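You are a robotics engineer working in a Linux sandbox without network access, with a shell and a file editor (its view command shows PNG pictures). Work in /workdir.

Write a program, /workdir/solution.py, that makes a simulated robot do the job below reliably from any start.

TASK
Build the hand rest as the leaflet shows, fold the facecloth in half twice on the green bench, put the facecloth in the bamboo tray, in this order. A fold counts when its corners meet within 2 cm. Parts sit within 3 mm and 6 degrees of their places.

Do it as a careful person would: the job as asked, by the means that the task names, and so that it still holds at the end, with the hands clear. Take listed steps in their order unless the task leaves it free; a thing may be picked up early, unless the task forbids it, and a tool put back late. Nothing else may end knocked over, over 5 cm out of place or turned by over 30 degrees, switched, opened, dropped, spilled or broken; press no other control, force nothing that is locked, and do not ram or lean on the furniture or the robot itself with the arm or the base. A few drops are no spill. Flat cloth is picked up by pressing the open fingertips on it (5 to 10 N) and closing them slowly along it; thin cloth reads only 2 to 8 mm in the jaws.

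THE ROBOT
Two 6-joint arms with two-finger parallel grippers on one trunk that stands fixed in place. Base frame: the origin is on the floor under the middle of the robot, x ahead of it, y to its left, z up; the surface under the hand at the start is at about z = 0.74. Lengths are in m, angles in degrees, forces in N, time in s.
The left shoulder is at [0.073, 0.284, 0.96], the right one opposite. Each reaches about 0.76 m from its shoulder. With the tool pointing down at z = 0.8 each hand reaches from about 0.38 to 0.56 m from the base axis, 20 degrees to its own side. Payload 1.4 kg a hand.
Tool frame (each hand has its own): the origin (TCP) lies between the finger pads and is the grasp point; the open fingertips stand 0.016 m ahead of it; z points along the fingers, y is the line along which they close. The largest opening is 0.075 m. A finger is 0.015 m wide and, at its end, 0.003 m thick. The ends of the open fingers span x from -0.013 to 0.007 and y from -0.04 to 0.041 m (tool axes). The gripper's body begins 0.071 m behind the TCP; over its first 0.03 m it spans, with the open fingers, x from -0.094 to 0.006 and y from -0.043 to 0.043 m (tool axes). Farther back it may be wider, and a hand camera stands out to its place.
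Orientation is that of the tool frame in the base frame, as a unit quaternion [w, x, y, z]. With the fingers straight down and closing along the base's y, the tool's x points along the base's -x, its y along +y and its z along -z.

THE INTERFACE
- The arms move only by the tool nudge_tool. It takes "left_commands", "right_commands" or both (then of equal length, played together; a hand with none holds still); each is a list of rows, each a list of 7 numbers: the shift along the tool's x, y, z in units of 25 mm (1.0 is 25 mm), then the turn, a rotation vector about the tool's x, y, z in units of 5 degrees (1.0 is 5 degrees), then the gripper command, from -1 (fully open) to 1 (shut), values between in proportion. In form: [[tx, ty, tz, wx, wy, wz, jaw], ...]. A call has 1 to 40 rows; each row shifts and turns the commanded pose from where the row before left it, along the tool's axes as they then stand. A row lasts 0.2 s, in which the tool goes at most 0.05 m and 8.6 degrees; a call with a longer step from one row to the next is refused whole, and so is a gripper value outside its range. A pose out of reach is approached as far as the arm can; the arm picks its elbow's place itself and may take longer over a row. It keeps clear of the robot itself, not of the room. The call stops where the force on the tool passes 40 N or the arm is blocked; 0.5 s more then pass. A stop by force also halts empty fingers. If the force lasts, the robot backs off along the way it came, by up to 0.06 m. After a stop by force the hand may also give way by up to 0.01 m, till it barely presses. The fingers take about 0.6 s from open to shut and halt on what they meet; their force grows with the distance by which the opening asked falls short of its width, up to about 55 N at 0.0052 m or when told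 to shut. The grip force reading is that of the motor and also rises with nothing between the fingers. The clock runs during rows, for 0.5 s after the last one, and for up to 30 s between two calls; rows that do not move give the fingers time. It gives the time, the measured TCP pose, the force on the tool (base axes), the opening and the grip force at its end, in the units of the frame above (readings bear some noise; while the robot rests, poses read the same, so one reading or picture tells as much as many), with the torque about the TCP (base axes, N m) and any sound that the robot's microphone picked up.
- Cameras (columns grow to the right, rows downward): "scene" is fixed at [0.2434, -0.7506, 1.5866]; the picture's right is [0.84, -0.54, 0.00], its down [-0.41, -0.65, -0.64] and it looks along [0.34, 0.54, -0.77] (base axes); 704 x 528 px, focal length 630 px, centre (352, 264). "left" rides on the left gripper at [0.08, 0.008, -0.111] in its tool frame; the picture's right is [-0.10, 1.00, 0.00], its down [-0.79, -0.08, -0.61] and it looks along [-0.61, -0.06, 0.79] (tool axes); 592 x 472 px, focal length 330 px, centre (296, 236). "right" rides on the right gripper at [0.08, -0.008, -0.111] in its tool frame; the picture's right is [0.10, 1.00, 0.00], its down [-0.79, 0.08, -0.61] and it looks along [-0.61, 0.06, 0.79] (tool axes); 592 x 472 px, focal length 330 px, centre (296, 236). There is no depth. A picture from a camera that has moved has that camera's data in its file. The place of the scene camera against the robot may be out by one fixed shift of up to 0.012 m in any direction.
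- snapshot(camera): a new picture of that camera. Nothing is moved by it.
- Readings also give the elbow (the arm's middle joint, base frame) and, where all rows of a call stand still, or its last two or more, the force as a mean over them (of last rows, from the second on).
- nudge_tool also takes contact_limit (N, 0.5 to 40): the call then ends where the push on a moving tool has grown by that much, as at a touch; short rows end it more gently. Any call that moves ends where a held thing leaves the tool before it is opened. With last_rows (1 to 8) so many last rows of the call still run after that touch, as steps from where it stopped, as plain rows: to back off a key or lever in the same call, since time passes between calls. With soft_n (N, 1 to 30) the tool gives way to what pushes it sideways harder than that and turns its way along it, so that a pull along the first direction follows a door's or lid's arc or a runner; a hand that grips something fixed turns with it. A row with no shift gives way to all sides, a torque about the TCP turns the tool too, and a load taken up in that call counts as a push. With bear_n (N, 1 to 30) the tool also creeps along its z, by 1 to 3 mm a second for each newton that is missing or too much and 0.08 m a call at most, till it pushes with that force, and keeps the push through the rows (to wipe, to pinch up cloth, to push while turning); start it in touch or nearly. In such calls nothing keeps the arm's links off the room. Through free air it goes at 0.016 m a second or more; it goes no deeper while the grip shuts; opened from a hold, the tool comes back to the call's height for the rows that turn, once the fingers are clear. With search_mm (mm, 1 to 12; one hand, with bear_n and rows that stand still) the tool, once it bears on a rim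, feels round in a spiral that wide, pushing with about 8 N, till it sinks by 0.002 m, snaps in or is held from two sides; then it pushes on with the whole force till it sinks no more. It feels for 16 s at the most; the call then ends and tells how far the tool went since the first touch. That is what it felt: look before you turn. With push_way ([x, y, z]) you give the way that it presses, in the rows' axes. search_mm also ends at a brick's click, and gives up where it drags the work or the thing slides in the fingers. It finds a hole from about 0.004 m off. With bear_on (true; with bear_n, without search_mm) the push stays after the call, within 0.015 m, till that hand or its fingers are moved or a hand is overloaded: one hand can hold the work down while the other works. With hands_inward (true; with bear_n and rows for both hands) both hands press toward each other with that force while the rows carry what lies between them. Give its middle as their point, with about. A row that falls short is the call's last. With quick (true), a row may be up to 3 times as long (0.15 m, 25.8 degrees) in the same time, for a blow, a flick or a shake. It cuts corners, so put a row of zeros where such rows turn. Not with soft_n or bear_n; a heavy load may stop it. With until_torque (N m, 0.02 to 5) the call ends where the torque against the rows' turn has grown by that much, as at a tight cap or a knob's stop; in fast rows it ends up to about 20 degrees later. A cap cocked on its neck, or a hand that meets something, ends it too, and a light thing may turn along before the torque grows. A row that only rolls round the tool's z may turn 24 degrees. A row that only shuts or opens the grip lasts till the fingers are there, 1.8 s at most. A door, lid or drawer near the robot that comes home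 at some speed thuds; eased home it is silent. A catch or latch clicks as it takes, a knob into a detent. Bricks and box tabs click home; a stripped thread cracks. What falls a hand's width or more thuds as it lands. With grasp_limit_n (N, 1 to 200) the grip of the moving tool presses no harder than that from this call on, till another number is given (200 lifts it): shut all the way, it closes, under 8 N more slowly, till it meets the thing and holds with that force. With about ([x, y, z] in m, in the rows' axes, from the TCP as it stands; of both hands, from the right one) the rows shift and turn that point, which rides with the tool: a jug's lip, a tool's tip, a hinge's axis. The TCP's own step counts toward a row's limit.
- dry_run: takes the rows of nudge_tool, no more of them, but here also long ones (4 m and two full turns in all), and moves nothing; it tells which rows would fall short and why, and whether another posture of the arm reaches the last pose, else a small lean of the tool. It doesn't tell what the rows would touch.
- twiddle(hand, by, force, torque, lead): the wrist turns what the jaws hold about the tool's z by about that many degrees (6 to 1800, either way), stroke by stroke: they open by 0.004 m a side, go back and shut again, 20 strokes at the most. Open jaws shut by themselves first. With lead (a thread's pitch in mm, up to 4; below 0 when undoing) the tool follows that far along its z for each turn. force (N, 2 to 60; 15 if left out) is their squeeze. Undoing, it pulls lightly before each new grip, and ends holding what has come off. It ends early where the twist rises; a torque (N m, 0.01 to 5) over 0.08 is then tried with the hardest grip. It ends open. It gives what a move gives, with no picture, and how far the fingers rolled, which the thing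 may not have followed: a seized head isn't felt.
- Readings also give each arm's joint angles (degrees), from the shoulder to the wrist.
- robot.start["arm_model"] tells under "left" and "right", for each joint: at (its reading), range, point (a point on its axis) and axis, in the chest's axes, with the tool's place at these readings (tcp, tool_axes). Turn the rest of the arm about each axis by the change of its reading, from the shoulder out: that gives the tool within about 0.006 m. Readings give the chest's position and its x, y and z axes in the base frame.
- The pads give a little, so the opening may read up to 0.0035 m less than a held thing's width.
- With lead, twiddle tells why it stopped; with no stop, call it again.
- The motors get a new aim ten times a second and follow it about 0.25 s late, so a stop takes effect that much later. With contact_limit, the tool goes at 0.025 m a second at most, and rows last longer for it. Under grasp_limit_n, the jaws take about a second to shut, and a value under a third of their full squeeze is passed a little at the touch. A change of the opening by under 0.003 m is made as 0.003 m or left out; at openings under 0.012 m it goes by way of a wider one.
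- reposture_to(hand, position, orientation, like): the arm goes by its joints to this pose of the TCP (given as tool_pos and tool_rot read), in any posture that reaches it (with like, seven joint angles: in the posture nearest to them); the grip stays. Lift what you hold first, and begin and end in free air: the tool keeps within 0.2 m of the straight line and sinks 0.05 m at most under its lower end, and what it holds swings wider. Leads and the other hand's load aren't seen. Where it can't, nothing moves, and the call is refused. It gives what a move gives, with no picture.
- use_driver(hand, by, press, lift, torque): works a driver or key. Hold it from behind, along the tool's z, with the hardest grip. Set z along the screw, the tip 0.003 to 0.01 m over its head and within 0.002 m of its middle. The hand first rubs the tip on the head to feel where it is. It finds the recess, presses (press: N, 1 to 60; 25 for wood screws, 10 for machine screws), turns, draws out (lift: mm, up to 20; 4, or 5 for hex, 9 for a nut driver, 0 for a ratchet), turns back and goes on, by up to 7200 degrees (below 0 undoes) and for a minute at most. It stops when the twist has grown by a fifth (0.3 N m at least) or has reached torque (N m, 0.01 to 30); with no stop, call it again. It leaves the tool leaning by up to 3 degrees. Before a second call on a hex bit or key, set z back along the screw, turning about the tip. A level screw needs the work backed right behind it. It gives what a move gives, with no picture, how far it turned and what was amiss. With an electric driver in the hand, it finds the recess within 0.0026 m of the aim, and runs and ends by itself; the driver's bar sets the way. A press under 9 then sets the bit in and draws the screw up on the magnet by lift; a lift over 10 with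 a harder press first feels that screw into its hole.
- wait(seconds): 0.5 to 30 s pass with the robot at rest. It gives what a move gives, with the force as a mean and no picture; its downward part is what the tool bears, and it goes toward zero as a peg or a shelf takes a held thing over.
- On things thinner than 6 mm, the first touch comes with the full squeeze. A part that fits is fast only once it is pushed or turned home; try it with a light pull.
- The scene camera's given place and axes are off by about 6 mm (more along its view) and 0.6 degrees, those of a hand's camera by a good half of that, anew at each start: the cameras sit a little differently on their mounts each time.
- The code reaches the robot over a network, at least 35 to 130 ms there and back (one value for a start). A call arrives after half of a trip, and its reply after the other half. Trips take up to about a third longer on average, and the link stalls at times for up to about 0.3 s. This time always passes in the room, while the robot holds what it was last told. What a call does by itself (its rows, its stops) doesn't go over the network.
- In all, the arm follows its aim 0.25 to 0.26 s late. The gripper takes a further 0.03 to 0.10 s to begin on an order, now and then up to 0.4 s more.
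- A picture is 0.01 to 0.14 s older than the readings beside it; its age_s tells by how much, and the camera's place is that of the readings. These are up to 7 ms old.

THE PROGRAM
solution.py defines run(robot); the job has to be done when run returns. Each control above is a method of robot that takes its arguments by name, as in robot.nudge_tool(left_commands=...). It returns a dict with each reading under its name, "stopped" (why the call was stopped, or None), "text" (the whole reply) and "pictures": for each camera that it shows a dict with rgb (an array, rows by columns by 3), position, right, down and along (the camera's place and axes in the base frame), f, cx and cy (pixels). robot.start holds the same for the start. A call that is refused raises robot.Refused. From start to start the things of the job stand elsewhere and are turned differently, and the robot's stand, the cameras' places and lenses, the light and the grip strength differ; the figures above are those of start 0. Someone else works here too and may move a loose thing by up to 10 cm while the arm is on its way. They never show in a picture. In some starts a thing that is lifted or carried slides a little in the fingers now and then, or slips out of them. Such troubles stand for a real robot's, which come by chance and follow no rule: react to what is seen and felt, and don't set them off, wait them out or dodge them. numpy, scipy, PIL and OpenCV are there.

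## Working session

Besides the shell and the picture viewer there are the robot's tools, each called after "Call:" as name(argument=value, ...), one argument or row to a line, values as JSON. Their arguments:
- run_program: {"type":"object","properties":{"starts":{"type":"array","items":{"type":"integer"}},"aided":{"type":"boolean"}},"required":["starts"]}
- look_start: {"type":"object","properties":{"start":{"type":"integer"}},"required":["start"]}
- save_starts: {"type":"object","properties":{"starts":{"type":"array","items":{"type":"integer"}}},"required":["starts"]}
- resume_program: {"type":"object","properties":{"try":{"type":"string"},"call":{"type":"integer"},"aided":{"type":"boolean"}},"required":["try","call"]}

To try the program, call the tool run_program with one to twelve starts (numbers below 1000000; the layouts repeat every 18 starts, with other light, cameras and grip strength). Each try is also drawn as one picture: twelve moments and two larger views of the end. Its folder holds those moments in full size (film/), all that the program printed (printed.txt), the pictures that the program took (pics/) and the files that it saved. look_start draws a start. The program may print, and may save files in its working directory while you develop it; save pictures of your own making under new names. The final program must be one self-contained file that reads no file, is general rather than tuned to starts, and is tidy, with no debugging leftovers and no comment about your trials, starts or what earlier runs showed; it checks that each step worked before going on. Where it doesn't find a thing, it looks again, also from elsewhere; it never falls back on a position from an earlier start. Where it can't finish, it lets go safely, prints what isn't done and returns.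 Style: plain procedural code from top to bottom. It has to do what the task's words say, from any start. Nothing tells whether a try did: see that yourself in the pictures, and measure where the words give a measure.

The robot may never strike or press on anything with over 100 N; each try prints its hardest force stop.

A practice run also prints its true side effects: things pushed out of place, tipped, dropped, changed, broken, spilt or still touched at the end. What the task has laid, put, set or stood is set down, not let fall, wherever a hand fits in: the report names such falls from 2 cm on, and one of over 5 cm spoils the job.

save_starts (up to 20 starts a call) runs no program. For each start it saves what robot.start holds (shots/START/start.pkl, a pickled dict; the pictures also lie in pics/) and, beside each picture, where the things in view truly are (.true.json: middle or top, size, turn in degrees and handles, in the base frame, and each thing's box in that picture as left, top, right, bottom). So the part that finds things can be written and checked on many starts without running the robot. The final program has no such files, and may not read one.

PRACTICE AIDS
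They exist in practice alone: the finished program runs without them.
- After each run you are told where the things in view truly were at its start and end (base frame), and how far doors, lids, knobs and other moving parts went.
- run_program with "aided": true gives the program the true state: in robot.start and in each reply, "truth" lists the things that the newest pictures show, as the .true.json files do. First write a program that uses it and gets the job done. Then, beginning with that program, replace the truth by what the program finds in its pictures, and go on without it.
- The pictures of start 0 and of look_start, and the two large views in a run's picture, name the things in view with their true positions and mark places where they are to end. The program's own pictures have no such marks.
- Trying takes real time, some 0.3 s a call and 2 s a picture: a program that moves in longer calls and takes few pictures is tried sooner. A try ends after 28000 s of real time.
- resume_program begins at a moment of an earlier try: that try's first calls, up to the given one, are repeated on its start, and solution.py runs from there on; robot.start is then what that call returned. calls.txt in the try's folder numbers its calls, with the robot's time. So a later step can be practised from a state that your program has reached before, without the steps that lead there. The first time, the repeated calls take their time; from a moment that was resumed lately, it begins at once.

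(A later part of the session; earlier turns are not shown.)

```bash
cd /workdir && ls src exp | head -150 && wc -l src/*.py && cat src/i_then_fold.py
```

```text
exp:
agg15.py
ba.py
c1.py
c2.py
calib.py
calib2.py
col.py
common.py
dims.py
dims2.py
e1.py
e10.py
e11.py
e12.py
e13.py
e14.py
e15.py
e16.py
e17.py
e18.py
e19.py
e2.py
e20.py
e21.py
e22.py
e23.py
e3.py
e4.py
e5.py
e6.py
e7.py
e8.py
e9.py
f1.py
f10.py
f2.py
f3.py
f4.py
f5.py
f6.py
f7.py
f8.py
f9.py
finger.py
k30.py
k31.py
k32.py
k33.py
k34.py
k35.py
k36.py
k37.py
k38.py
k39.py
k40.py
k41.py
k42.py
k43.py
k44.py
k45.py
k46.py
k47.py
k48.py
k49.py
k50.py
k51.py
k52.py
k53.py
k54.py
l1.sh
l2.sh
lay.py
layout0.pkl
layout1.pkl
layout10.pkl
layout11.pkl
layout12.pkl
layout13.pkl
layout14.pkl
layout15.pkl
layout16.pkl
layout17.pkl
layout2.pkl
layout3.pkl
layout4.pkl
layout5.pkl
layout6.pkl
layout7.pkl
layout8.pkl
layout9.pkl
lens.py
none.py
p1.py
p2.py
queue.txt
r1.py
states.pkl
t1.py
t10.py
t11.py
t12.py
t13.py
t14.py
t15.py
t16.py
t17.py
t18.py
t19.py
t2.py
t3.py
t4.py
t5.py
t6.py
t7.py
t8.py
t9.py
trayfits.pkl
undefined.py
v1.py
v10.py
v11.py
v12.py
v13.py
v14.py
v15.py
v16.py
v17.py
v2.py
v3.py
v4.py
v5.py
v6.py
v7.py
v8.py
v9.py

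src:
a_base.py
b_edges.py
c_things.py
d_calib.py
e_find.py
f_reach.py
g_build.py
h_cloth.py
i_handle.py
i_then_fold.py
j_stow.py
k_job.py
   247 src/a_base.py
   217 src/b_edges.py
    51 src/c_things.py
   124 src/d_calib.py
   167 src/e_find.py
   145 src/f_reach.py
   336 src/g_build.py
   167 src/h_cloth.py
   424 src/i_handle.py
   204 src/i_then_fold.py
    58 src/j_stow.py
    88 src/k_job.py
   114 src/z_dev.py
  2342 total


# ---------------------------------------------------------------- folding

# The first fold has its frame (x ahead, y left) at the near right corner of the strip that it makes. Its path: how far to the left
# and how high the held edge goes. ENDS: where the fingertips end, from the corners that they meet. The upper layer is laid
# a centimetre ahead of the lower one, which the longer way round the second crease then uses up.
LAY = ((0.005, 0.28), (0.055, 0.255), (0.098, 0.225), (0.155, 0.165), (0.2, 0.105), (0.155, 0.09), (0.105, 0.075))
ROLLS = dict(left=-20, right=30)
ENDS = dict(left=np.array([0.0, 0.016, 0.015]), right=np.array([0.027, 0.009, 0.015]))
SECOND_END = np.array([-0.028, 0.021, 0.02])


def box_of(cloth):
    """The corners of the least rectangle round the cloth, in order."""
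    box = cv2.boxPoints(cv2.minAreaRect(cloth["outline"][:, :2].astype(np.float32))).astype(float)
    box = np.column_stack([box, np.full(4, CLOTH_Z)])
    return in_order(box if np.cross(box[1] - box[0], box[2] - box[1])[2] > 0 else box[::-1], 5)


def stops_of(F, out, z, width=SIDE - 2 * INSET):
    """Each hand's place and attitude in the first fold, with the held edge this far to the left and this high."""
    return {hand: (apply(F, [(SIDE + side * width) / 2, out, z]), heading_of(F[:3, 0]), 0, ROLLS[hand]) for hand, (side, _) in SIDES.items()}


def plan_drag(F):
    """Cost and length of the best pull toward the robot for a strip that lies at F, so that its far end is within easy reach."""
    yaw, best = heading_of(F[:3, 0]), (np.inf, 0.0)
    for drag in np.arange(0, 0.151, 0.015):
        far = F @ frame(np.eye(3), [SIDE - drag, 0, 0])
        cost = 3200 * drag ** 2 + bother("right", apply(far, [-0.015, INSET, 0.02]), yaw + 90, 30)
        if cost < best[0]:
            cost += bother("right", apply(far, [0.02, INSET, 0.04]), yaw + 90, 30) + bother("right", far[:3, 3], yaw + 45, 0, 17)
            best = min(best, (cost + bother("left", apply(far, [-0.015, SIDE / 2 - INSET, 0.02]), yaw - 90, 35), drag))
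    return best


def strip_cost(F):
    """How awkward it is to make the first fold at F, and then the second."""
    yaw = heading_of(F[:3, 0])
    cost = crowding(apply(F, [(a, b, 0) for a in np.linspace(0, SIDE, 5) for b in (0, 0.2)])) + 0.05 * (yaw - 5) ** 2
    for out, z in ((-0.015, 0.305), (0.195, 0.105), (0.0, 0.01)):
        stops = stops_of(F, out, z)
        cost += sum(bother(hand, *stop) for hand, stop in stops.items())
        cost += 4000 * max(0, 0.015 - apart({hand: leaning(hand, *stop) for hand, stop in stops.items()}))
    cost += 2 * bother("left", apply(F, [-0.005, 0.13, -0.005]), yaw - 90, 35, 12) + 2 * bother("right", apply(F, [0, 0.01, -0.005]), yaw + 90, 30, -12)
    return cost + plan_drag(F)[0]


def strip_place():
    """The best frame for the first fold, found in steps of a centimetre and five degrees."""
    known = {}

    def place(x, y, yaw):
        return frame(turn(UP, 5 * yaw), [0.01 * x, 0.01 * y, CLOTH_Z])

    def cost(step):
        if step not in known:
            known[step] = strip_cost(place(*step)) + 25 * max(0, 30 - step[0])
        return known[step]
    best = min([(x, y, 1) for x in (30, 33) for y in (-2, 4, 10, 16)], key=cost)
    for _ in range(20):
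        best = min([best] + [tuple(best + sign * np.array(d)) for sign in (1, -1) for d in ((1, 0, 0), (0, 1, 0), (0, 0, 1), (1, 1, 0), (0, 1, -1))], key=cost)
    log('strip', np.array(best), round(cost(best)), np.round(plan_drag(place(*best)), 3))  #dev
    return place(*best)


def hang(F, offs):
    """Lift the held edge till the cloth hangs free and swing it to where the first fold begins; gives the hands' distance, or None."""
    starts = {hand: tips(here(hand)) - offs[hand] for hand in HANDS}
    line, width = heading_of(starts["left"] - starts["right"]), np.linalg.norm((starts["left"] - starts["right"])[:2])
    ends, paths = stops_of(F, -0.018, 0.305, width), {hand: [] for hand in HANDS}
    for s, t in ((0.02, 0), (0.1, 0), (0.25, 0), (0.6, 0), (0.9, 0), (1, 0.2), (1, 0.4), (1, 0.6), (1, 0.8), (1, 1)):
        p = starts["right"] + (ends["right"][0] - starts["right"]) * [t, t, s]
        across = way(line + t * wrap(heading_of(F[:3, 0]) - line))
        for hand, (_, heading, pitch, roll) in ends.items():
            paths[hand].append((p + offs[hand] + width * across * (hand == "left"), facing(hand) + t * wrap(heading - facing(hand)), pitch, t * roll))
    return width if carry(paths, 0.12) else None


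def come_down(ends):
    """Bring the fingertips of both hands exactly to these places."""
    for _ in range(2):
        glide({hand: [shifted(S["aim"][hand], end - tips(here(hand)))] for hand, end in ends.items()}, 0.04)
    log('  miss', [(mm(ends[hand] - tips(here(hand))).tolist(), opening(hand)) for hand in ends])  #dev
    cshow('over'); snap('right', 'landing')  #dev


def land_first(F, offs):
    """Bring the held corners down on the lower ones; False if these are not seen.
    Only the right hand sees its mark to the end; a mark that is not seen is taken to be as far off as the other."""
    ahead, left, stops = F[:3, 0], F[:3, 1], stops_of(F, 0, 0)
    marks = {hand: apply(F, [SIDE * (hand == "left"), 0.01, 0]) + offs[hand] for hand in HANDS}
    sighted = set()
    for back, z, hands, reach in ((0.03, 0.04, HANDS, 0.07), (0.009, 0.016, ["right"], 0.05), (0, 0, ["right"], 0.025)):
        seen = {hand: outermost(look(hand), marks[hand], unit(left - SIDES[hand][0] * ahead), reach, 0.004) for hand in hands}
        log('  marks', [(None if p is None else mm(p - marks[hand])[:2].tolist(), opening(hand)) for hand, p in seen.items()])  #dev
        seen = {hand: p for hand, p in seen.items() if p is not None}
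        sighted |= set(seen)
        moved = next((p - marks[hand] for hand, p in seen.items()), 0)
        marks = {hand: seen.get(hand, mark + moved * (hand not in sighted)) for hand, mark in marks.items()}
        ends = {hand: mark + F[:3, :3] @ ENDS[hand] for hand, mark in marks.items()}
        if back and not carry({hand: [(end + back * left + z * UP, *stops[hand][1:])] for hand, end in ends.items()}, 0.07):
            return False
    if "right" in sighted:
        come_down(ends)
    return "right" in sighted


def first_fold(cloth):
    """Hang the spread cloth by its near corners, swing it a quarter round, lay half of it out to the left and bring the rest back
    over it, so that a strip lies lengthwise ahead; gives where it then lies."""
    corners, F = in_order(four_corners(cloth)), strip_place()
    options = dict(toward=axes_of(corners)[1])
    offs = seize_pair(corners, (45, 45, 35), plan_pair(corners)[1], left=options, right=options)
    if not offs:
        return cloth["middle"]
    cshow('pinched')  #dev
    for _ in range(3):
        width = hang(F, offs)
        cshow('hang')  #dev
        rows = [stops_of(F, out, z, width or 0) for out, z in LAY]
        if not (width and carry({hand: [(stops[hand][0] + offs[hand], *stops[hand][1:]) for stops in rows] for hand in HANDS}, 0.09)):
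            break
        cshow('laid')  #dev
        if land_first(F, offs):
            let_go(HANDS, -F[:3, 1])
            return apply(F, [SIDE / 2, SIDE / 4, 0])
        if not all(map(holds_cloth, HANDS)):
            break
    set_down(HANDS)
    return apply(F, [SIDE / 2, SIDE / 4, 0])


def far_corner(view, F, reach):
    """The frame of the strip's far right corner, squared up by its straight right edge, if the picture shows it near F; else None."""
    cloth = cloth_in(chart(view))
    if not cloth:
        return None
    outline = apply(inverse(F), cloth["outline"])
    best = (outline @ [1, -0.3, 0] - 9 * (np.linalg.norm(outline, axis=1) > reach)).argmax()
    if np.linalg.norm(outline[best]) > reach - 0.005 or (np.linalg.norm(cloth["hidden"] - cloth["outline"][best], axis=1) < 0.004).any():
        return None
    plain = np.linalg.norm(cloth["outline"][:, None] - np.vstack([cloth["hidden"], [9, 9, 9]]), axis=2).min(1) > 0.002
    slices = [np.flatnonzero(np.abs(outline[:, 0] - outline[best, 0] + back) < 0.003) for back in np.arange(0.02, 0.1, 0.005)]
    edge = np.array([outline[k] for k in (ks[outline[ks, 1].argmin()] for ks in slices if len(ks)) if plain[k]])
    if len(edge) < 7:
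        return F @ frame(np.eye(3), outline[best])
    slope, side = theilslopes(edge[:, 1], edge[:, 0] - outline[best, 0], method="joint")[:2]
    return F @ frame(turn(UP, np.clip(np.degrees(np.arctan(slope)), -10, 10)), [outline[best, 0], side, 0])


def land_second(F, across, attitudes):
    """Bring the held corners down on the far ones, of which the right one is expected at F; False if that is not seen.
    across: the way from the right hand to the left one, in F's axes."""
    stages, sighted = [(0.03, 0.06, 0.085), (0.01, 0.026, 0.05), (0, 0, 0.025)], False
    for _ in range(6):
        back, z, reach = stages[0]
        seen = far_corner(look("right"), F, reach)
        log('  far', None if seen is None else mm(offset(F, seen))[[0, 1, 5]], opening('left'), opening('right'))  #dev
        if seen is not None:
            F, sighted = seen, True
        if sighted:
            stages.pop(0)
        else:
            F = shifted(F, 0.025 * F[:3, 0])
        ends = dict(right=apply(F, SECOND_END), left=apply(F, SECOND_END + across))
        if not stages:
            come_down(ends)
            return True
        back += 0.035 * (not sighted)
        if not carry({hand: [(end - back * F[:3, 0] + z * UP, *attitudes[hand])] for hand, end in ends.items()}, 0.07):
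            return False
    return False


def second_fold(cloth):
    """Pinch both layers at the strip's two near corners, draw it nearer and take them over onto the far ones; gives where it then lies."""
    corners = box_of(cloth)
    ahead, left = axes_of(corners)
    R = turn(UP, heading_of(ahead))
    drag = plan_drag(frame(R, corners[0]))[1]
    beside = leaning("left", corners[3] + 0.01 * ahead - 0.03 * left, heading_of(-left), 35)
    offs = seize_pair(corners, (45, 45, 45), beside, right=dict(toward=left, leeway=0, grip=GRIPS[2]),
                      left=dict(toward=-left, leeway=0, grip=dict(GRIPS[2], least=0.001)))
    if not offs:
        return cloth["middle"]
    cshow('pinched')  #dev
    starts = {hand: tips(here(hand)) * [1, 1, 0] + CLOTH_Z * UP for hand in HANDS}
    attitudes = {hand: (heading_of(-side * left), np.degrees(np.arcsin(-side * here(hand)[:3, 2] @ left))) for hand, (side, _) in SIDES.items()}
    far = corners[1] + offs["right"] * [1, 1, 0] - max(drag - 0.03, 0) * ahead
    far += left * ((starts["right"] - far) @ left - SECOND_END[1])
    length = (far - starts["right"]) @ ahead
    lift = [(0, 0.04 + 0.3 * drag), (0, 0.055 + drag)] if drag else [(0.01, 0.025), (0.05, 0.06)]
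    arc = lift + [(max(length - 0.19, 0), 0.075 + 0.35 * drag), (length - 0.14, 0.1), (length - 0.095, 0.1)]
    across = np.array([(offs["left"] - offs["right"]) @ ahead, (starts["left"] - starts["right"]) @ left + 0.01, 0])
    log('  drag', drag, round(length, 3), mm(across), [round(a[1]) for a in attitudes.values()])  #dev
    laid = carry({hand: [(starts[hand] + s * ahead + z * UP, *attitudes[hand]) for s, z in arc] for hand in HANDS}, 0.08)
    cshow('laid')  #dev
    if laid and land_second(frame(R, far), across, attitudes):
        let_go(HANDS, ahead)
    else:
        set_down(HANDS)
    return far - SIDE / 4 * (ahead - left)
```

```bash
cd /workdir && cat src/i_handle.py src/j_stow.py src/k_job.py src/z_dev.py
```

```text
# ---------------------------------------------------------------- handling the cloth

SIDE = 0.298
STIFFNESS = np.array([80.0, 80.0, 80.0, 10.0, 10.0, 10.0])
QUARTERS = np.array([[-1, -1, 0], [1, -1, 0], [1, 1, 0], [-1, 1, 0]]) / 2
INSET = 0.022
# For one, two and four layers: the fingers' opening, the inner one's depth beyond the usual, the tool's tilt,
# the share of the opening by which the hand goes inward while it closes, and the least opening that shows a hold.
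GRIPS = {1: dict(width=0.04, deeper=0.0, tilt=3, draw=0.3, least=0.001),
         2: dict(width=0.046, deeper=0.006, tilt=12, draw=0.45, least=0.0029),
         4: dict(width=0.06, deeper=0.016, tilt=17, draw=0.45, least=0.0055)}
SIDES = dict(left=(1, 3), right=(-1, 0))


def tips(T):
    return apply(T, [0, 0, TIP])


def leaning(hand, p, heading, pitch=0.0, roll=0.0):
    """The fingertips at p, the tool leaning outward as little as the arm needs."""
    outward = heading_of(p - S["arm"][hand]["base"])
    upright = down_pose(p, outward + np.clip(wrap(heading - outward), -105, 105), pitch, roll)[:3, :3]
    best = (-np.inf, None)
    for lean in [*range(0, 61, 2), *range(-2, -21, -2)]:
        R = turn(way(outward - 90), lean) @ upright
        T = frame(R, p - TIP * R[:, 2])
        best = min(best, (slack(hand, T), T), key=lambda option: -option[0])
        if best[0] >= 6:
            break
    return best[1]


def bother(hand, p, *attitude):
    """Cost of having the fingertips at p: a tool that has to lean (at the bench it may not), little reach or little room left."""
    T = leaning(hand, p, *attitude) if p[2] > BENCH_Z else down_pose(p, *attitude) @ frame(np.eye(3), -TIP * UP)
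    lean = np.degrees(np.linalg.norm(offset(T, down_pose(p, *attitude))[3:]))
    lacks = 0.035 - gap_to(apply(T, OPEN_GRIPPER), *rest_box()), 0.014 - room_for(shifted(T, 0.017 * UP), 0.046)
    return lean ** 2 / 30 + 10 * max(0, 6 + 2 * (p[2] <= BENCH_Z) - slack(hand, T)) + 3000 * np.maximum(lacks, 0).sum()


def strain(hand, points):
    """How awkward it is for a hand to have its fingertips at these places."""
    r, z = np.linalg.norm((np.asarray(points) - S["arm"][hand]["base"])[..., :2], axis=-1), np.asarray(points)[..., 2] - BENCH_Z
    lean = np.maximum(r - 0.47 + 2 * z * z, 0) * 215 * (1 - z)
    return lean ** 2 / 30 + 3000 * np.maximum(0.26 - r, 0) + 3000 * np.maximum(0.23 - np.asarray(points)[..., 0], 0)


def beyond(points, T, size):
    """How far these places lie outside the footprint of a box."""
    return (np.abs(apply(inverse(T), points)[..., :2]) - np.array(size[:2]) / 2).max(-1)


def crowding(points):
    """Cost of cloth at these places (the last but one axis) for lying off the free bench or near other things."""
    at = cells(points)
    inside = sample(cv2.distanceTransform(S["free"], cv2.DIST_L2, 3) * MAP_STEP, at, nearest=True)
    lacks = [0.025 - inside, 0.035 - sample(S["distance"], at), 0.035 - beyond(points, tray(), TRAY_SIZE),
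             0.08 - beyond(points, seat_pose(BRIDGE), SIZE["bridge"])]
    return 5000 * np.maximum(lacks, 0).max(-1).sum(0) + 60 * (inside == 0).sum(-1)


def squares():
    """Corners of many places for the spread cloth (near right, far right, far left, near left) and the cost of each."""
    xs, ys, yaws = (a.ravel() for a in np.meshgrid(np.arange(0.3, 0.56, 0.01), np.arange(-0.2, 0.5, 0.01), np.arange(-45, 6, 5)))
    turns = Rotation.from_rotvec(np.outer(np.radians(yaws), UP)).as_matrix()
    corners = np.einsum("nij,kj->nki", turns, SIDE * QUARTERS) + np.column_stack([xs, ys, 0 * xs + CLOTH_Z])[:, None]
    cost = crowding(np.concatenate([corners + s * (np.roll(corners, 1, 1) - corners) for s in (0, 0.25, 0.5, 0.75)], 1))
    cost += 2000 * np.maximum(0.26 - corners[:, :, 0], 0).sum(1) + 2 * strain("right", corners[:, 0]) + 2 * np.maximum(yaws, 0)
    return corners, cost + strain("right", corners[:, :2]).sum(1) + strain("left", corners[:, 2:]).sum(1)


def four_corners(cloth):
    """The outline's outermost points along the two crossed lines on which it is longest, counterclockwise."""
    reach = cloth["outline"] @ np.array([way(heading) for heading in range(0, 360, 2)]).T
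    first = reach.max(0).reshape(4, -1).sum(0).argmax()
    return cloth["outline"][reach.argmax(0)[first::45]]


def room_for(T, width):
    """How far the gripper at T keeps from the bench and all that stands on it."""
    at = apply(T, gripper_points(width))
    return min(clearance(at, obstacles()), (sample(S["distance"], cells(at)) + 0.2 * (at[:, 2] - BENCH_Z)).min() - 0.025)


def plan_pinch(hand, corner, inward, swing, leeway=10, grip=GRIPS[1], beside=None, toward=None):
    """Cost and pose of the best way to set one fingertip on the cloth's corner and the other, lower one outside it on the bench.
    swing: degrees between the way inward and that of the closing; beside: the other hand's pose; toward: a side for the tool to face."""
    spot = corner + (0.026 + 0.005 * abs(swing) / 45) * inward + grip["deeper"] * way(heading_of(inward) + swing)
    tilt, plans = np.radians(grip["tilt"]), []
    for off in (d for d in range(-leeway, leeway + 1, 10) if abs(swing + d) < 56):
        closing = heading_of(inward) + swing + off
        p = np.array([*spot[:2], BENCH_Z]) + grip["width"] / 2 * (np.sin(tilt) * UP - np.cos(tilt) * way(closing))
        for heading in (closing + 90, closing - 90):
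            for pitch in range(-25, 41, 5) if toward is None or way(heading) @ toward > 0 else ():
                R = turn(way(closing - 90), grip["tilt"]) @ down_pose(p, heading, pitch)[:3, :3]
                T = frame(R, p - TIP * R[:, 2])
                reach = min(slack(hand, T), slack(hand, shifted(T, 0.06 * UP)) + 3)
                plans.append((off * off / 60 + abs(pitch) + 15 * max(0, 8 - reach) + 0.03 * abs(joints(hand, T)[0][5]), T))
    best = (np.inf, None)
    for cost, T in sorted(plans, key=lambda plan: plan[0]):
        if cost < best[0]:
            room = room_for(shifted(T, 0.017 * UP), grip["width"] + 0.01)
            if beside is not None:
                room = min(room, *[apart({hand: shifted(T, lift * UP), other(hand): beside}) + 0.002 for lift in (0, 0.03, 0.07)])
            best = min(best, (cost + 1e4 * max(0, 0.012 - room), T), key=lambda plan: plan[0])
    return best


def apart(poses):
    """The gap between the two arms."""
    clouds = []
    for hand, T in poses.items():
        links, axes = joint_axes(hand, T)
        parts = ((apply(T, gripper_points(0.045)), 0.01), (walk(links[2:5], 0.03)[0], 0.05), (walk(links[1:3], 0.03)[0], 0.07),
                 (links[4] - np.outer([0.025, 0.05], axes[4]), 0.06))
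        clouds.append(np.vstack([np.column_stack([points, np.full(len(points), radius)]) for points, radius in parts]))
    a, b = clouds
    return (np.linalg.norm(a[:, None, :3] - b[:, :3], axis=2) - a[:, None, 3] - b[:, 3]).min()


def hover(hand, T):
    """Go above a pinch and look."""
    above = leaning(hand, tips(T) + 0.07 * UP, heading_of(-T[:3, 0]))
    travel(hand, shifted(T, 0.07 * UP) if slack(hand, shifted(T, 0.07 * UP)) > 0 else above, width=MAX_OPENING, speed=0.25)
    return look(hand)


def outermost(view, p, inward, reach=0.05, margin=0.0):
    """The cloth's outermost point near p in this picture; None if the cloth does not end there, or within margin of what is hidden."""
    cloth = cloth_in(chart(view))
    if not cloth:
        return None
    off = cloth["outline"] - p
    best = cloth["outline"][(off @ inward + 0.25 * np.linalg.norm(off, axis=1) + 9 * (np.linalg.norm(off, axis=1) > reach)).argmin()]
    cut_off = (np.linalg.norm(cloth["hidden"] - best, axis=1) < margin).any()
    return best if np.linalg.norm(best - p) < reach - 0.005 and not cut_off else None


def pressing(hand, force):
    """The command under which the soft arm presses this much harder with its fingertips, without sliding."""
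    points, axes = joint_axes(hand, pose(hand))
    torques = (np.cross(tips(pose(hand)) - points, -force * UP) * axes).sum(1)
    return bent(hand, S["aim"][hand], torques / STIFFNESS)


def push(hand):
    return S["now"][hand + "_contact_force"][2]


def touch(hand, T):
    """Come down on T till the fingertips bear lightly; gives the command under which they would just not, or None if they do not get there."""
    for height in (0.025, 0.012, 0.010):
        if height > 0.01 or np.linalg.norm((tips(here(hand)) - tips(T))[:2]) > 0.002:
            correct(hand, shifted(T, height * UP))
    if np.linalg.norm(tips(here(hand)) - tips(T)) > 0.03:
        return None
    free, sag = push(hand), inverse(pose(hand)) @ S["aim"][hand]
    for step in ((tips(here(hand)) - tips(T))[2] + 0.002, 0.005, 0.005, 0.006, 0.006, 0.006):
        before = pose(hand)[2, 3]
        move(hand, shifted(S["aim"][hand], -step * UP), speed=0.04)
        if push(hand) > max(free, 0) + 1.5 and before - pose(hand)[2, 3] < step - 0.0025:
            break
    return pose(hand) @ sag


def pinch(hand, T, inward, grip, force):
    """Press the open fingertips on the cloth, close them slowly and lift a little; True if the cloth is held.
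    Meanwhile the hand goes inward and sinks, so that the outer finger slides along the bench."""
    closing, width = T[:3, 1] * np.sign(T[:3, 1] @ inward), grip["width"]
    slide = width * (grip["draw"] * closing * [1, 1, 0] - 0.3 * closing[2] * UP)
    S["jaw"][hand] = width
    unloaded = touch(hand, T)
    if unloaded is None:
        return False
    log('  touched', hand, mm(tips(here(hand)) - tips(T)), round(push(hand), 1))  #dev
    light, touched, lacking = S["aim"][hand], pose(hand), force - push(hand)
    if lacking > 0:
        move(hand, pressing(hand, max(lacking, 1.5)), speed=0.04)
    elif lacking < -2:
        light = blend(unloaded, light, force / push(hand))
        move(hand, light, speed=0.04)
    stages = np.linspace(0, 1, 8)[1:]
    play({hand: [shifted(S["aim"][hand], s * slide) for s in stages]}, {hand: width * (1 - stages)})
    set_jaws(hand, 0.0)
    log('  shut', hand, mm(tips(here(hand)) - tips(T)), S['now'][hand + '_contact_force'], opening(hand))  #dev
    if opening(hand) < 0.003 and grip["tilt"] < 7:
        feel_bench(hand, BENCH_Z + 0.001)
    eased = shifted(light, pose(hand)[:3, 3] - touched[:3, 3])
    move(hand, eased, shifted(eased, 0.01 * UP), speed=0.05)
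    return opening(hand) > grip["least"]


def holds_cloth(hand):
    return opening(hand) > 0.001


def glide(legs, speed, widths=None):
    """Move the hands through their commanded poses, pushed aside or up wherever a gripper would come near the hand rest."""
    paths, (B, size) = route(legs, speed), rest_box()
    for hand, path in paths.items():
        clouds = [apply(true_pose(hand, T), gripper_points(0.05)) for T in path]
        tip = apply(inverse(B), tips(path[np.argmin([gap_to(cloud, B, size) for cloud in clouds])]))
        aside = B[:3, :3] @ unit((tip - np.clip(tip, -np.array(size) / 2, np.array(size) / 2)) * [1, 1, 0])
        needs, away = min((([next((d for d in np.arange(0, 0.15, 0.003) if gap_to(cloud + d * v, B, size) > 0.014), 0.15) for cloud in clouds], v)
                           for v in (aside, UP)), key=lambda option: max(option[0]))
        if max(needs): log('  STEERED', hand, mm([max(needs), needs[-1]]), away.round(1))  #dev
        rows = np.arange(len(path))
        shifts = np.minimum((needs - 0.008 * np.abs(rows - rows[:, None])).max(1), 0.008 * (rows + 1))
        paths[hand] = [shifted(T, d * away) for T, d in zip(path, shifts)]
    return play(paths, widths and {hand: np.linspace(*widths[hand], len(path)) for hand, path in paths.items()})


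def let_go(hands, onward=(0, 0, 0), sweep_by=0.015, width=0.04):
    """Open the fingers and lift them off the cloth; onward: the way in which the held edge is to fall."""
    if not hands:
        return
    aims = {hand: true_pose(hand, S["aim"][hand]) for hand in hands}
    aside = {hand: T[:3, 1] * np.sign(T[:3, 1] @ onward) for hand, T in aims.items()}

    def moved(hand, more=0.0):
        shift = width / 2 * aside[hand] * [1, 1, np.sign(aside[hand][2])] + more
        return reading_for(hand, within_reach(hand, shifted(aims[hand], shift)))
    glide({hand: [moved(hand)] for hand in hands}, 0.04, {hand: np.maximum([0.012, width], S["jaw"][hand]) for hand in hands})
    cshow('opened')  #dev
    glide({hand: [moved(hand, sweep_by * np.array(onward) + z * UP) for z in (0.02, 0.065)] for hand in hands}, 0.07)
    for hand in hands:
        rise(hand, aims[hand][2, 3] + 0.04 - here(hand)[2, 3])


def make_room(poses):
    """The commands for these poses, with two tools tilted away from each other about their fingertips as far as the arms need."""
    commands = {hand: reading_for(hand, T) for hand, T in poses.items()}
    for tilt in range(3, 25, 3):
        if len(poses) < 2 or apart(commands) > 0.006:
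            break
        for hand, T in poses.items():
            R = turn(np.cross(UP, tips(poses["left"]) - tips(poses["right"])), SIDES[hand][0] * tilt)
            tilted = frame(R, tips(T) - R @ tips(T)) @ T
            if slack(hand, tilted) > 2:
                commands[hand] = reading_for(hand, tilted)
    if tilt > 3: log('  room', tilt - 3, round(1000 * apart(commands)))  #dev
    return commands


def carry(paths, speed=0.1):
    """Take the fingertips of each hand through its places, each with the tool's attitude; True if all went well."""
    stages = [make_room({hand: leaning(hand, *stop) for hand, stop in zip(paths, stops)}) for stops in zip(*paths.values())]
    reply = glide({hand: [stage[hand] for stage in stages] for hand in paths}, speed)
    arrived = all(np.linalg.norm(tips(here(hand)) - path[-1][0]) < 0.04 for hand, path in paths.items())
    return arrived and not reply["stopped"] and all(map(holds_cloth, paths))


def set_down(hands):
    """Lower what is held to the bench where the hands are, and let it go."""
    for _ in range(2):
        places = {hand: tips(here(hand)) for hand in hands}
        if any(holds_cloth(hand) and p[2] > CLOTH_Z + 0.03 for hand, p in places.items()):
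            carry({hand: [([max(p[0], 0.26), p[1], CLOTH_Z + 0.02], facing(hand))] for hand, p in places.items()})
    let_go(hands)


def facing(hand):
    """The heading of a hand's tool, were it stood upright."""
    R = here(hand)[:3, :3]
    return heading_of(-Rotation.align_vectors([-UP], [R[:, 2]])[0].as_matrix() @ R[:, 0])


def target_for(corners, inertia=1500):
    """The square to spread the cloth on, as a place for each of its corners; inertia weighs the way there."""
    places, cost = squares()
    ways = np.array([((places - np.roll(corners, -k, 0)) ** 2).sum((1, 2)) for k in range(4)])
    total = cost + inertia * ways.min(0)
    for _ in range(12):
        best = total.argmin()
        if plan_pair(places[best])[0] < 50:
            break
        total += 15 * (np.linalg.norm(places - places[best], axis=2).max(1) < 0.035)
    log('target', places[best].mean(0)[:2], 'cost', round(cost[best]), 'of', round(cost.min()))  #dev
< truncated lines 281-367 >
        return
    ahead, left = axes_of(square)
    width = min(np.linalg.norm(corners[0] - corners[3]) + 0.01, SIDE) - 2 * INSET - 0.004
    rise, lay = {}, {}
    for hand, (side, _) in SIDES.items():
        start, heading = tips(here(hand)), facing(hand)
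        middle = square.mean(0) + side * width / 2 * left + offs[hand] / 2
        turned = wrap(heading_of(left * np.sign(here(hand)[:3, 1] @ (ahead - side * left))) + 180 - heading)
        pitch = -10 * side * np.sign(way(heading + turned) @ left)
        top = middle - 0.185 * ahead + 0.305 * UP
        rise[hand] = [(start + (top - start) * [s ** 2, s ** 2, s], heading + s * turned, pitch) for s in np.linspace(0, 1, 7)[1:]]
        lay[hand] = [(middle + s * ahead + z * UP, heading + turned, pitch)
                     for s, z in ((-0.165, 0.28), (-0.115, 0.255), (-0.07, 0.225), (-0.01, 0.165), (0.045, 0.105), (0.1, 0.045), (0.135, 0.008))]
        log('  turn', hand, round(heading), round(turned))  #dev
    if carry(rise, 0.12) or any(map(holds_cloth, HANDS)) and tips(here("left"))[2] > CLOTH_Z + 0.15:
        if carry(lay, 0.1):
            return let_go(HANDS, ahead)
    set_down(HANDS)


def is_flat(cloth, corners):
    sides = np.linalg.norm(corners - np.roll(corners, 1, 0), axis=1)
    diagonals = np.linalg.norm(corners[:2] - corners[2:], axis=1) / np.sqrt(2)
    size = np.sqrt(cloth["area"])
    log('shape', (sides * 1000).round(), (diagonals * 1000).round(), 'area', round(size * 1000))  #dev
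    return size > SIDE - 0.014 and sides.min() > size - 0.018 and diagonals.min() > size - 0.014


def spread_out(cloth):
    """One step toward a flat cloth; gives the place where it then lies, or None if it is ready to be folded."""
    corners = in_order(four_corners(cloth))
    flat, handy = is_flat(cloth, corners), plan_pair(corners)[0] < 80
    if handy and flat and strain("right", corners[1]) + strain("left", corners[2]) < 50:
        return None
    S["pulls"] += 1
    if handy and np.linalg.norm(corners[0] - corners[3]) > min(0.21, 0.27 - 0.02 * S["pulls"]):
        S["pulls"] = 0
        square = in_order(target_for(corners, 0))
        hang_and_lay(corners, square)
        return square.mean(0)
    goals, plans = target_for(corners), []
    for corner, goal, weight in zip(corners, goals, (1, 0.3, 0.3, 1)):
        inward = unit(cloth["middle"] - corner)
        need = weight * ((corner - goal) @ inward + 0.5 * np.linalg.norm(goal - corner))
        start = spot_on(cloth, corner)
        for hand in HANDS:
            cost = sum(bother(hand, *stop) for stop in stroke(hand, start, start + goal - corner)[::2])
            plans.append((cost / 8000 - need + 0.01 * (hand != nearest_hand(cloth["middle"])), hand, start, start + goal - corner))
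    log('pull', [round(1000 * p[0]) for p in plans], *[np.round(x[:2], 2) for x in min(plans, key=lambda plan: plan[0])[2:]])  #dev
    pull(*min(plans, key=lambda plan: plan[0])[1:])
    return (cloth["middle"] + goals.mean(0)) / 2


def spot_on(cloth, corner):
    """The place nearest to a corner that lies well on the cloth."""
    spots = places(np.argwhere(cv2.erode(cloth["mask"], disc(0.018)))[:, ::-1])
    return spots[np.linalg.norm(spots - corner, axis=1).argmin()] if len(spots) else cloth["middle"]


# ---------------------------------------------------------------- the folded cloth into the tray

STOW_PATH = ((-0.125, 0.24), (-0.125, 0.2), (-0.1, 0.165), (-0.06, 0.13), (-0.015, 0.09), (0.035, 0.048), (0.07, 0.018))


def well():
    return tray() @ frame(np.eye(3), [*WELL_MIDDLE, WELL_FLOOR])


def plan_stow(hand, behind):
    """The diagonal of the well along which the hanging cloth is best laid, and the stops on the way.
    behind: degrees from the tool's heading to where the cloth lay."""
    plans = []
    for diagonal in range(45, 360, 90):
        onward = way(heading_of(well()[:3, 0]) + diagonal)
        heading = heading_of(-onward) - behind
        for tip in (0, 12, 24):
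            stops = [(well()[:3, 3] + s * onward + z * UP, heading, 0, -np.sign(behind) * tip) for s, z in STOW_PATH]
            poses = [leaning(hand, *stop) for stop in stops[1::2] + stops[-1:]]
            flaps = np.array([p + s * np.cross(UP, onward) - 0.07 * UP for p, *_ in stops[:4] for s in (-0.09, -0.05, 0.05, 0.09)])
            cost = 0.3 * tip + 1500 * max(0, 0.015 - gap_to(flaps, *rest_box()))
            cost += 15 * max(0, 5 - min(slack(hand, T) for T in poses)) + np.degrees(np.arccos(min(1, -poses[-1][2, 2]))) / 2
            cost += 3 * max(0, *[abs(wrap(heading - heading_of(stop[0] - S["arm"][hand]["base"]))) - 105 for stop in stops])
            poses.append(shifted(poses[-1], 0.02 * onward))
            cost += 3000 * max(0, 0.018 - min(gap_to(apply(T, gripper_points(0.05)), *rest_box()) for T in poses))
            plans.append((cost, onward, stops))
    log('  stow', [round(p[0]) for p in plans])  #dev
    return min(plans, key=lambda plan: plan[0])[1:]


def stow(hand, cloth):
    """Pinch all four layers where the cloth's corners meet, lift it, take it over and lay it out in the well;
    gives where it then lies."""
    corners = box_of(cloth)
    ahead, left = axes_of(corners)
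    inward = unit(left - ahead)
    if seize(hand, corners[1], inward, (0, 0), 30, GRIPS[4]) is None:
        return cloth["middle"]
    cshow('pinched'); snap('right', 'held')  #dev
    onward, stops = plan_stow(hand, wrap(heading_of(inward) - facing(hand)))
    start, end, base = tips(here(hand)), stops[0][0], S["arm"][hand]["base"]
    top = start + 0.06 * inward
    top = top - max(0, np.linalg.norm((top - base)[:2]) - 0.48) * unit((top - base) * [1, 1, 0]) + 0.225 * UP
    over_rest = beyond(np.linspace(top, end, 20), *rest_box()).min() < 0.07
    twists = wrap(facing(hand) - heading_of(top - base)), wrap(stops[0][1] - heading_of(end - base))
    path = [(start + (top - start) * s, facing(hand)) for s in (0.25, 0.5, 0.75, 1.0)]
    for s in np.linspace(0, 1, 7):
        p = top + s * (end - top)
        p[2] = BENCH_Z + 0.32 if over_rest else p[2]
        path.append((p, heading_of(p - base) + twists[0] + s * (twists[1] - twists[0]), 0, s * stops[0][3]))
    carry({hand: path}, 0.1)
    log('  lifted', opening(hand), over_rest); cshow('hang')  #dev
    carry({hand: stops}, 0.07)
    log('  laid', opening(hand), mm(tips(here(hand)) - stops[-1][0])); cshow('laid'); snap('right', 'held')  #dev
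    let_go([hand], onward, 0.0, 0.05)
    return well()[:3, 3]


# ---------------------------------------------------------------- the job

def folds_in(cloth):
    """1 if the cloth lies as a neat strip, 2 if as a neat packet, else 0."""
    corners = box_of(cloth)
    short, long = np.sort(np.linalg.norm(corners[:2] - corners[1:3], axis=1))
    log('BOX', mm([short, long]), round(cloth['area'] / (short * long), 2))  #dev
    if 0.13 < short < 0.18 and cloth["area"] > 0.84 * short * long:
        return 2 if long < 0.19 else int(0.275 < long < 0.33)
    return 0


def in_well(cloth):
    return beyond(cloth["outline"], well(), WELL_SIZE).max() < 0.012


def fold_twice(cloth):
    """Spread the cloth and fold it, step by step as it is then seen to lie; gives the folded cloth."""
    folds = 0
    for _ in range(16):
        cshow('state')  #dev
        where = None if folds else spread_out(cloth)
        S['tries'] = S.get('tries', 0) + (where is None)  #dev
        if S['tries'] > 3 and S.get('hurry'): break  #dev
        if where is None:
            cloth = survey((second_fold if folds else first_fold)(cloth))
            cshow('folded')  #dev
            folds = folds_in(cloth)
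            if not folds and S.get('hurry'): break  #dev
        else:
            cloth = survey(where)
        if folds == 2:
            return cloth
    raise Unfinished("the folds did not come out right")


def put_in_tray(hand, cloth):
    for _ in range(4):
        park(other(hand))
        overview(hand)
        cloth = survey(stow(hand, cloth))
        cshow('stowed'); log('OUT', mm([beyond(cloth["outline"], well(), WELL_SIZE).max()]))  #dev
        if folds_in(cloth) != 2:
            raise Unfinished("the facecloth fell open")
        if in_well(cloth):
            return
    raise Unfinished("the facecloth does not lie in the well")


def clear_hands():
    """Set down whatever is held and take both hands out of the way."""
    set_down([hand for hand in HANDS if S["jaw"][hand] == 0 and 0.001 < opening(hand) < 0.015])
    for hand in HANDS:
        if S["jaw"][hand] == 0 and opening(hand) > 0.015:
            move(hand, shifted(S["aim"][hand], (BENCH_Z - tips(here(hand))[2]) * UP), speed=0.025, contact_limit=6)
            set_jaws(hand, min(opening(hand) + 0.014, MAX_OPENING), 3)
            rise(hand, 0.06)
        park(hand)


def run(robot):
    begin(robot)
    dev_begin(robot); S['hurry'] = True; dev_group()  #dev
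    start_filter(robot.start)
    S.update(loose=[], glimpsed=[], mistaken=[], built={}, bamboo={}, bench=0, cloth=None, pulls=0)
    to_do = ["build the hand rest", "fold the facecloth twice", "put the facecloth in the tray"]
    try:
        view = find_tray(robot.start)
        hand = view["hand"]
        note_parts(view)
        note_bench(chart(view))
        build_hand_rest(hand)
        to_do.pop(0)
        park(hand)
        meet_tray(other(hand))
        cloth = fold_twice(survey())
        to_do.pop(0)
        put_in_tray(hand, cloth)
        to_do.pop(0)
    except (Unfinished, robot.Refused) as reason:
        print("Not done: %s (%s)." % (", ".join(to_do), reason))
        log('FAILED', reason)  #dev
    except Exception:  #dev
        import traceback; log('FAILED', traceback.format_exc()[-700:])  #dev
    clear_hands()
    cshow('end')  #dev


# ---------------------------------------------------------------- dev only
import pickle, time, os
np.set_printoptions(precision=4, suppress=True, linewidth=200)
NAME = {'leg': 'brass leg', 'bridge': 'walnut bridge', 'cushion': 'wrist cushion'}

def truth(name, key='centre'):
    return [t for t in S.get('truth') or [] if t['name'] == NAME.get(name, name) and key in t]

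def tframe(t): return frame(turn(UP, t['yaw']), t['centre'])

def log(*a):
    with open('log.txt', 'a') as f: print(f"[{S['now']['t']:6.1f}]", *a, file=f)

def slim(r): return {k: v for k, v in r.items() if k not in ('pictures', 'truth', 'arm_model')}

class Spy:
    def __init__(self, robot):
        self.r = robot; self.Refused = robot.Refused; self.start = robot.start; self.n = 0
        if 'arm_model' not in self.start:
            self.start = dict(self.start, arm_model=pickle.load(open('/workdir/shots/0/start.pkl', 'rb'))['arm_model'])
    def snapshot(self, camera):
        r = self.r.snapshot(camera=camera); self.n += 1
        if 'truth' in r: S['truth'] = r['truth']
        import inspect as _inspect
        tag = S.pop('tag', None) or [f.function for f in _inspect.stack(0)[1:] if f.function not in ('look', 'snap', '<listcomp>', '<dictcomp>')][0]
        keep = {k: S[k] for k in S if k not in ('robot', 'now', 'truth', 'arm', 'views')}
        p = dict(r['pictures'][camera]); p['rgb'] = np.asarray(p['rgb'], np.uint8)
        pickle.dump(dict(pic=p, cam=camera, tag=tag, truth=r.get('truth'), now=slim(S['now']), S=keep), open(f'snap_{self.n:03d}_{camera}_{tag}.pkl', 'wb'))
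        return r
    def __getattr__(self, name):
        def call(**kw):
            r = getattr(self.r, name)(**kw)
            with open('calls.pkl', 'ab') as f: pickle.dump(dict(name=name, kw=kw, reply=slim(r), aim=dict(S['aim'])), f)
            return r
        return call

def snap(cam, tag=''):
    S['tag'] = tag
    return S['robot'].snapshot(camera=cam)['pictures'][cam]

def dev_begin(robot):
    spy = Spy(robot); begin(spy); S['truth'] = robot.start.get('truth')

def show(tag, hand):
    r = S['now']
    D = inverse(S['aim'][hand]) @ pose(hand)
    log(f"{tag:10s} {hand[0]} p={here(hand)[:3,3] if 'x' in S else pose(hand)[:3,3]} err={((pose(hand)[:3,3]-S['aim'][hand][:3,3])*1000).round(1)} rot={np.degrees(rotvec(D[:3,:3])).round(1)} F={r[hand+'_contact_force']} open={r[hand+'_opening']} ff={r[hand+'_finger_force']} stop={r['stopped']}")

def mm(x): return (np.array(x) * [1000, 1000, 1000, 57.3, 57.3, 57.3][:len(x)]).round(1)

def in_tray(kind):
    t = truth('bamboo tray')
    if not t: return []
    T = tframe(t[0])
    return [(mm(apply(inverse(T), p['centre'])).tolist(), round(wrap(p['yaw'] - t[0]['yaw'], 180)), p.get('tilt')) for p in truth(kind)]

def off_truth(kind, T):
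    t = truth('bamboo tray')
    if not t or not truth(kind): return ''
    mine = apply(inverse(tray()), T[:3, 3])
    return 'err ' + str(mm(min((mine - apply(inverse(tframe(t[0])), p['centre']) for p in truth(kind)), key=np.linalg.norm)))

def cloth():
    t = truth('facecloth')
    return t[0] if t else None

def cshow(tag, cam='scene'):
    if not S.get('truth'): return
    snap(cam, tag); c = cloth()
    if c:
        C = np.array(c['own_corners'])
        log('TRUTH', tag, 'open', c.get('lies_open'), 'top', c.get('top_z'), (C * 1000).round().astype(int).tolist(), 'sides', (np.linalg.norm(C - np.roll(C, -1, 0), axis=1) * 1000).round().astype(int).tolist(), {k: v for k, v in c.items() if k not in ('name', 'box', 'corners', 'centre', 'top_z', 'own_corners', 'lies_open')} or '')
    return c

def prepare(robot):
    dev_begin(robot); start_filter(S['robot'].start)
    S.update(loose=[], glimpsed=[], mistaken=[], built={}, bamboo={}, bench=0, cloth=None, pulls=0)
    view = find_tray(S['robot'].start); note_parts(view); first = view['hand']
    note_bench(chart(view))
    park(first)
    meet_tray(other(first))
    return first

def log_cut(reply):
    import re
    why = re.findall(r'\(row \d+: ([^)]*)\)', reply['text'])[:1] or str(reply['stopped'])[:90]
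    if 'force on the tool changed' not in str(why) and S.get('cut') != str(why)[:25] + str(int(reply['t'] / 8)):
        S['cut'] = str(why)[:25] + str(int(reply['t'] / 8)); log('  cut short:', why)

def revive(robot, folder, t=None):
    import glob
    dev_begin(robot)
    rs = [pickle.load(open(f, 'rb')) for f in sorted(glob.glob('/workdir/runs/' + folder + '/snap_*'))]
    r = [r for r in rs if r['now']['t'] <= S['now']['t'] + 0.3][-1]
    S.update(r['S']); S['truth'] = r['truth']

def vlog(*a):
    if S.get('verbose'): log(*a)

def next_params():
    L = open('/workdir/exp/queue.txt').read().splitlines()
    open('/workdir/exp/queue.txt', 'w').write('\n'.join(L[1:]))
    P = eval('dict(' + L[0] + ')'); revive(P.pop('robot', None) or S['pending'], P['src']); log('PARAMS', L[0])
    return P

def box_log(c):
    log('BOX', mm(np.linalg.norm(box_of(c) - np.roll(box_of(c), 1, 0), axis=1)[:2]), round(c['area'], 4))

def dev_group():
    g = 'AB'[int(round(10 * (S['now']['left_joint angles'][0] + S['now']['right_joint angles'][1]))) % 2]
    log('GROUP', g)
    if g == 'A': ENDS.update(left=np.array([-0.001, 0.019, 0.015]), right=np.array([0.025, 0.003, 0.015]))
```

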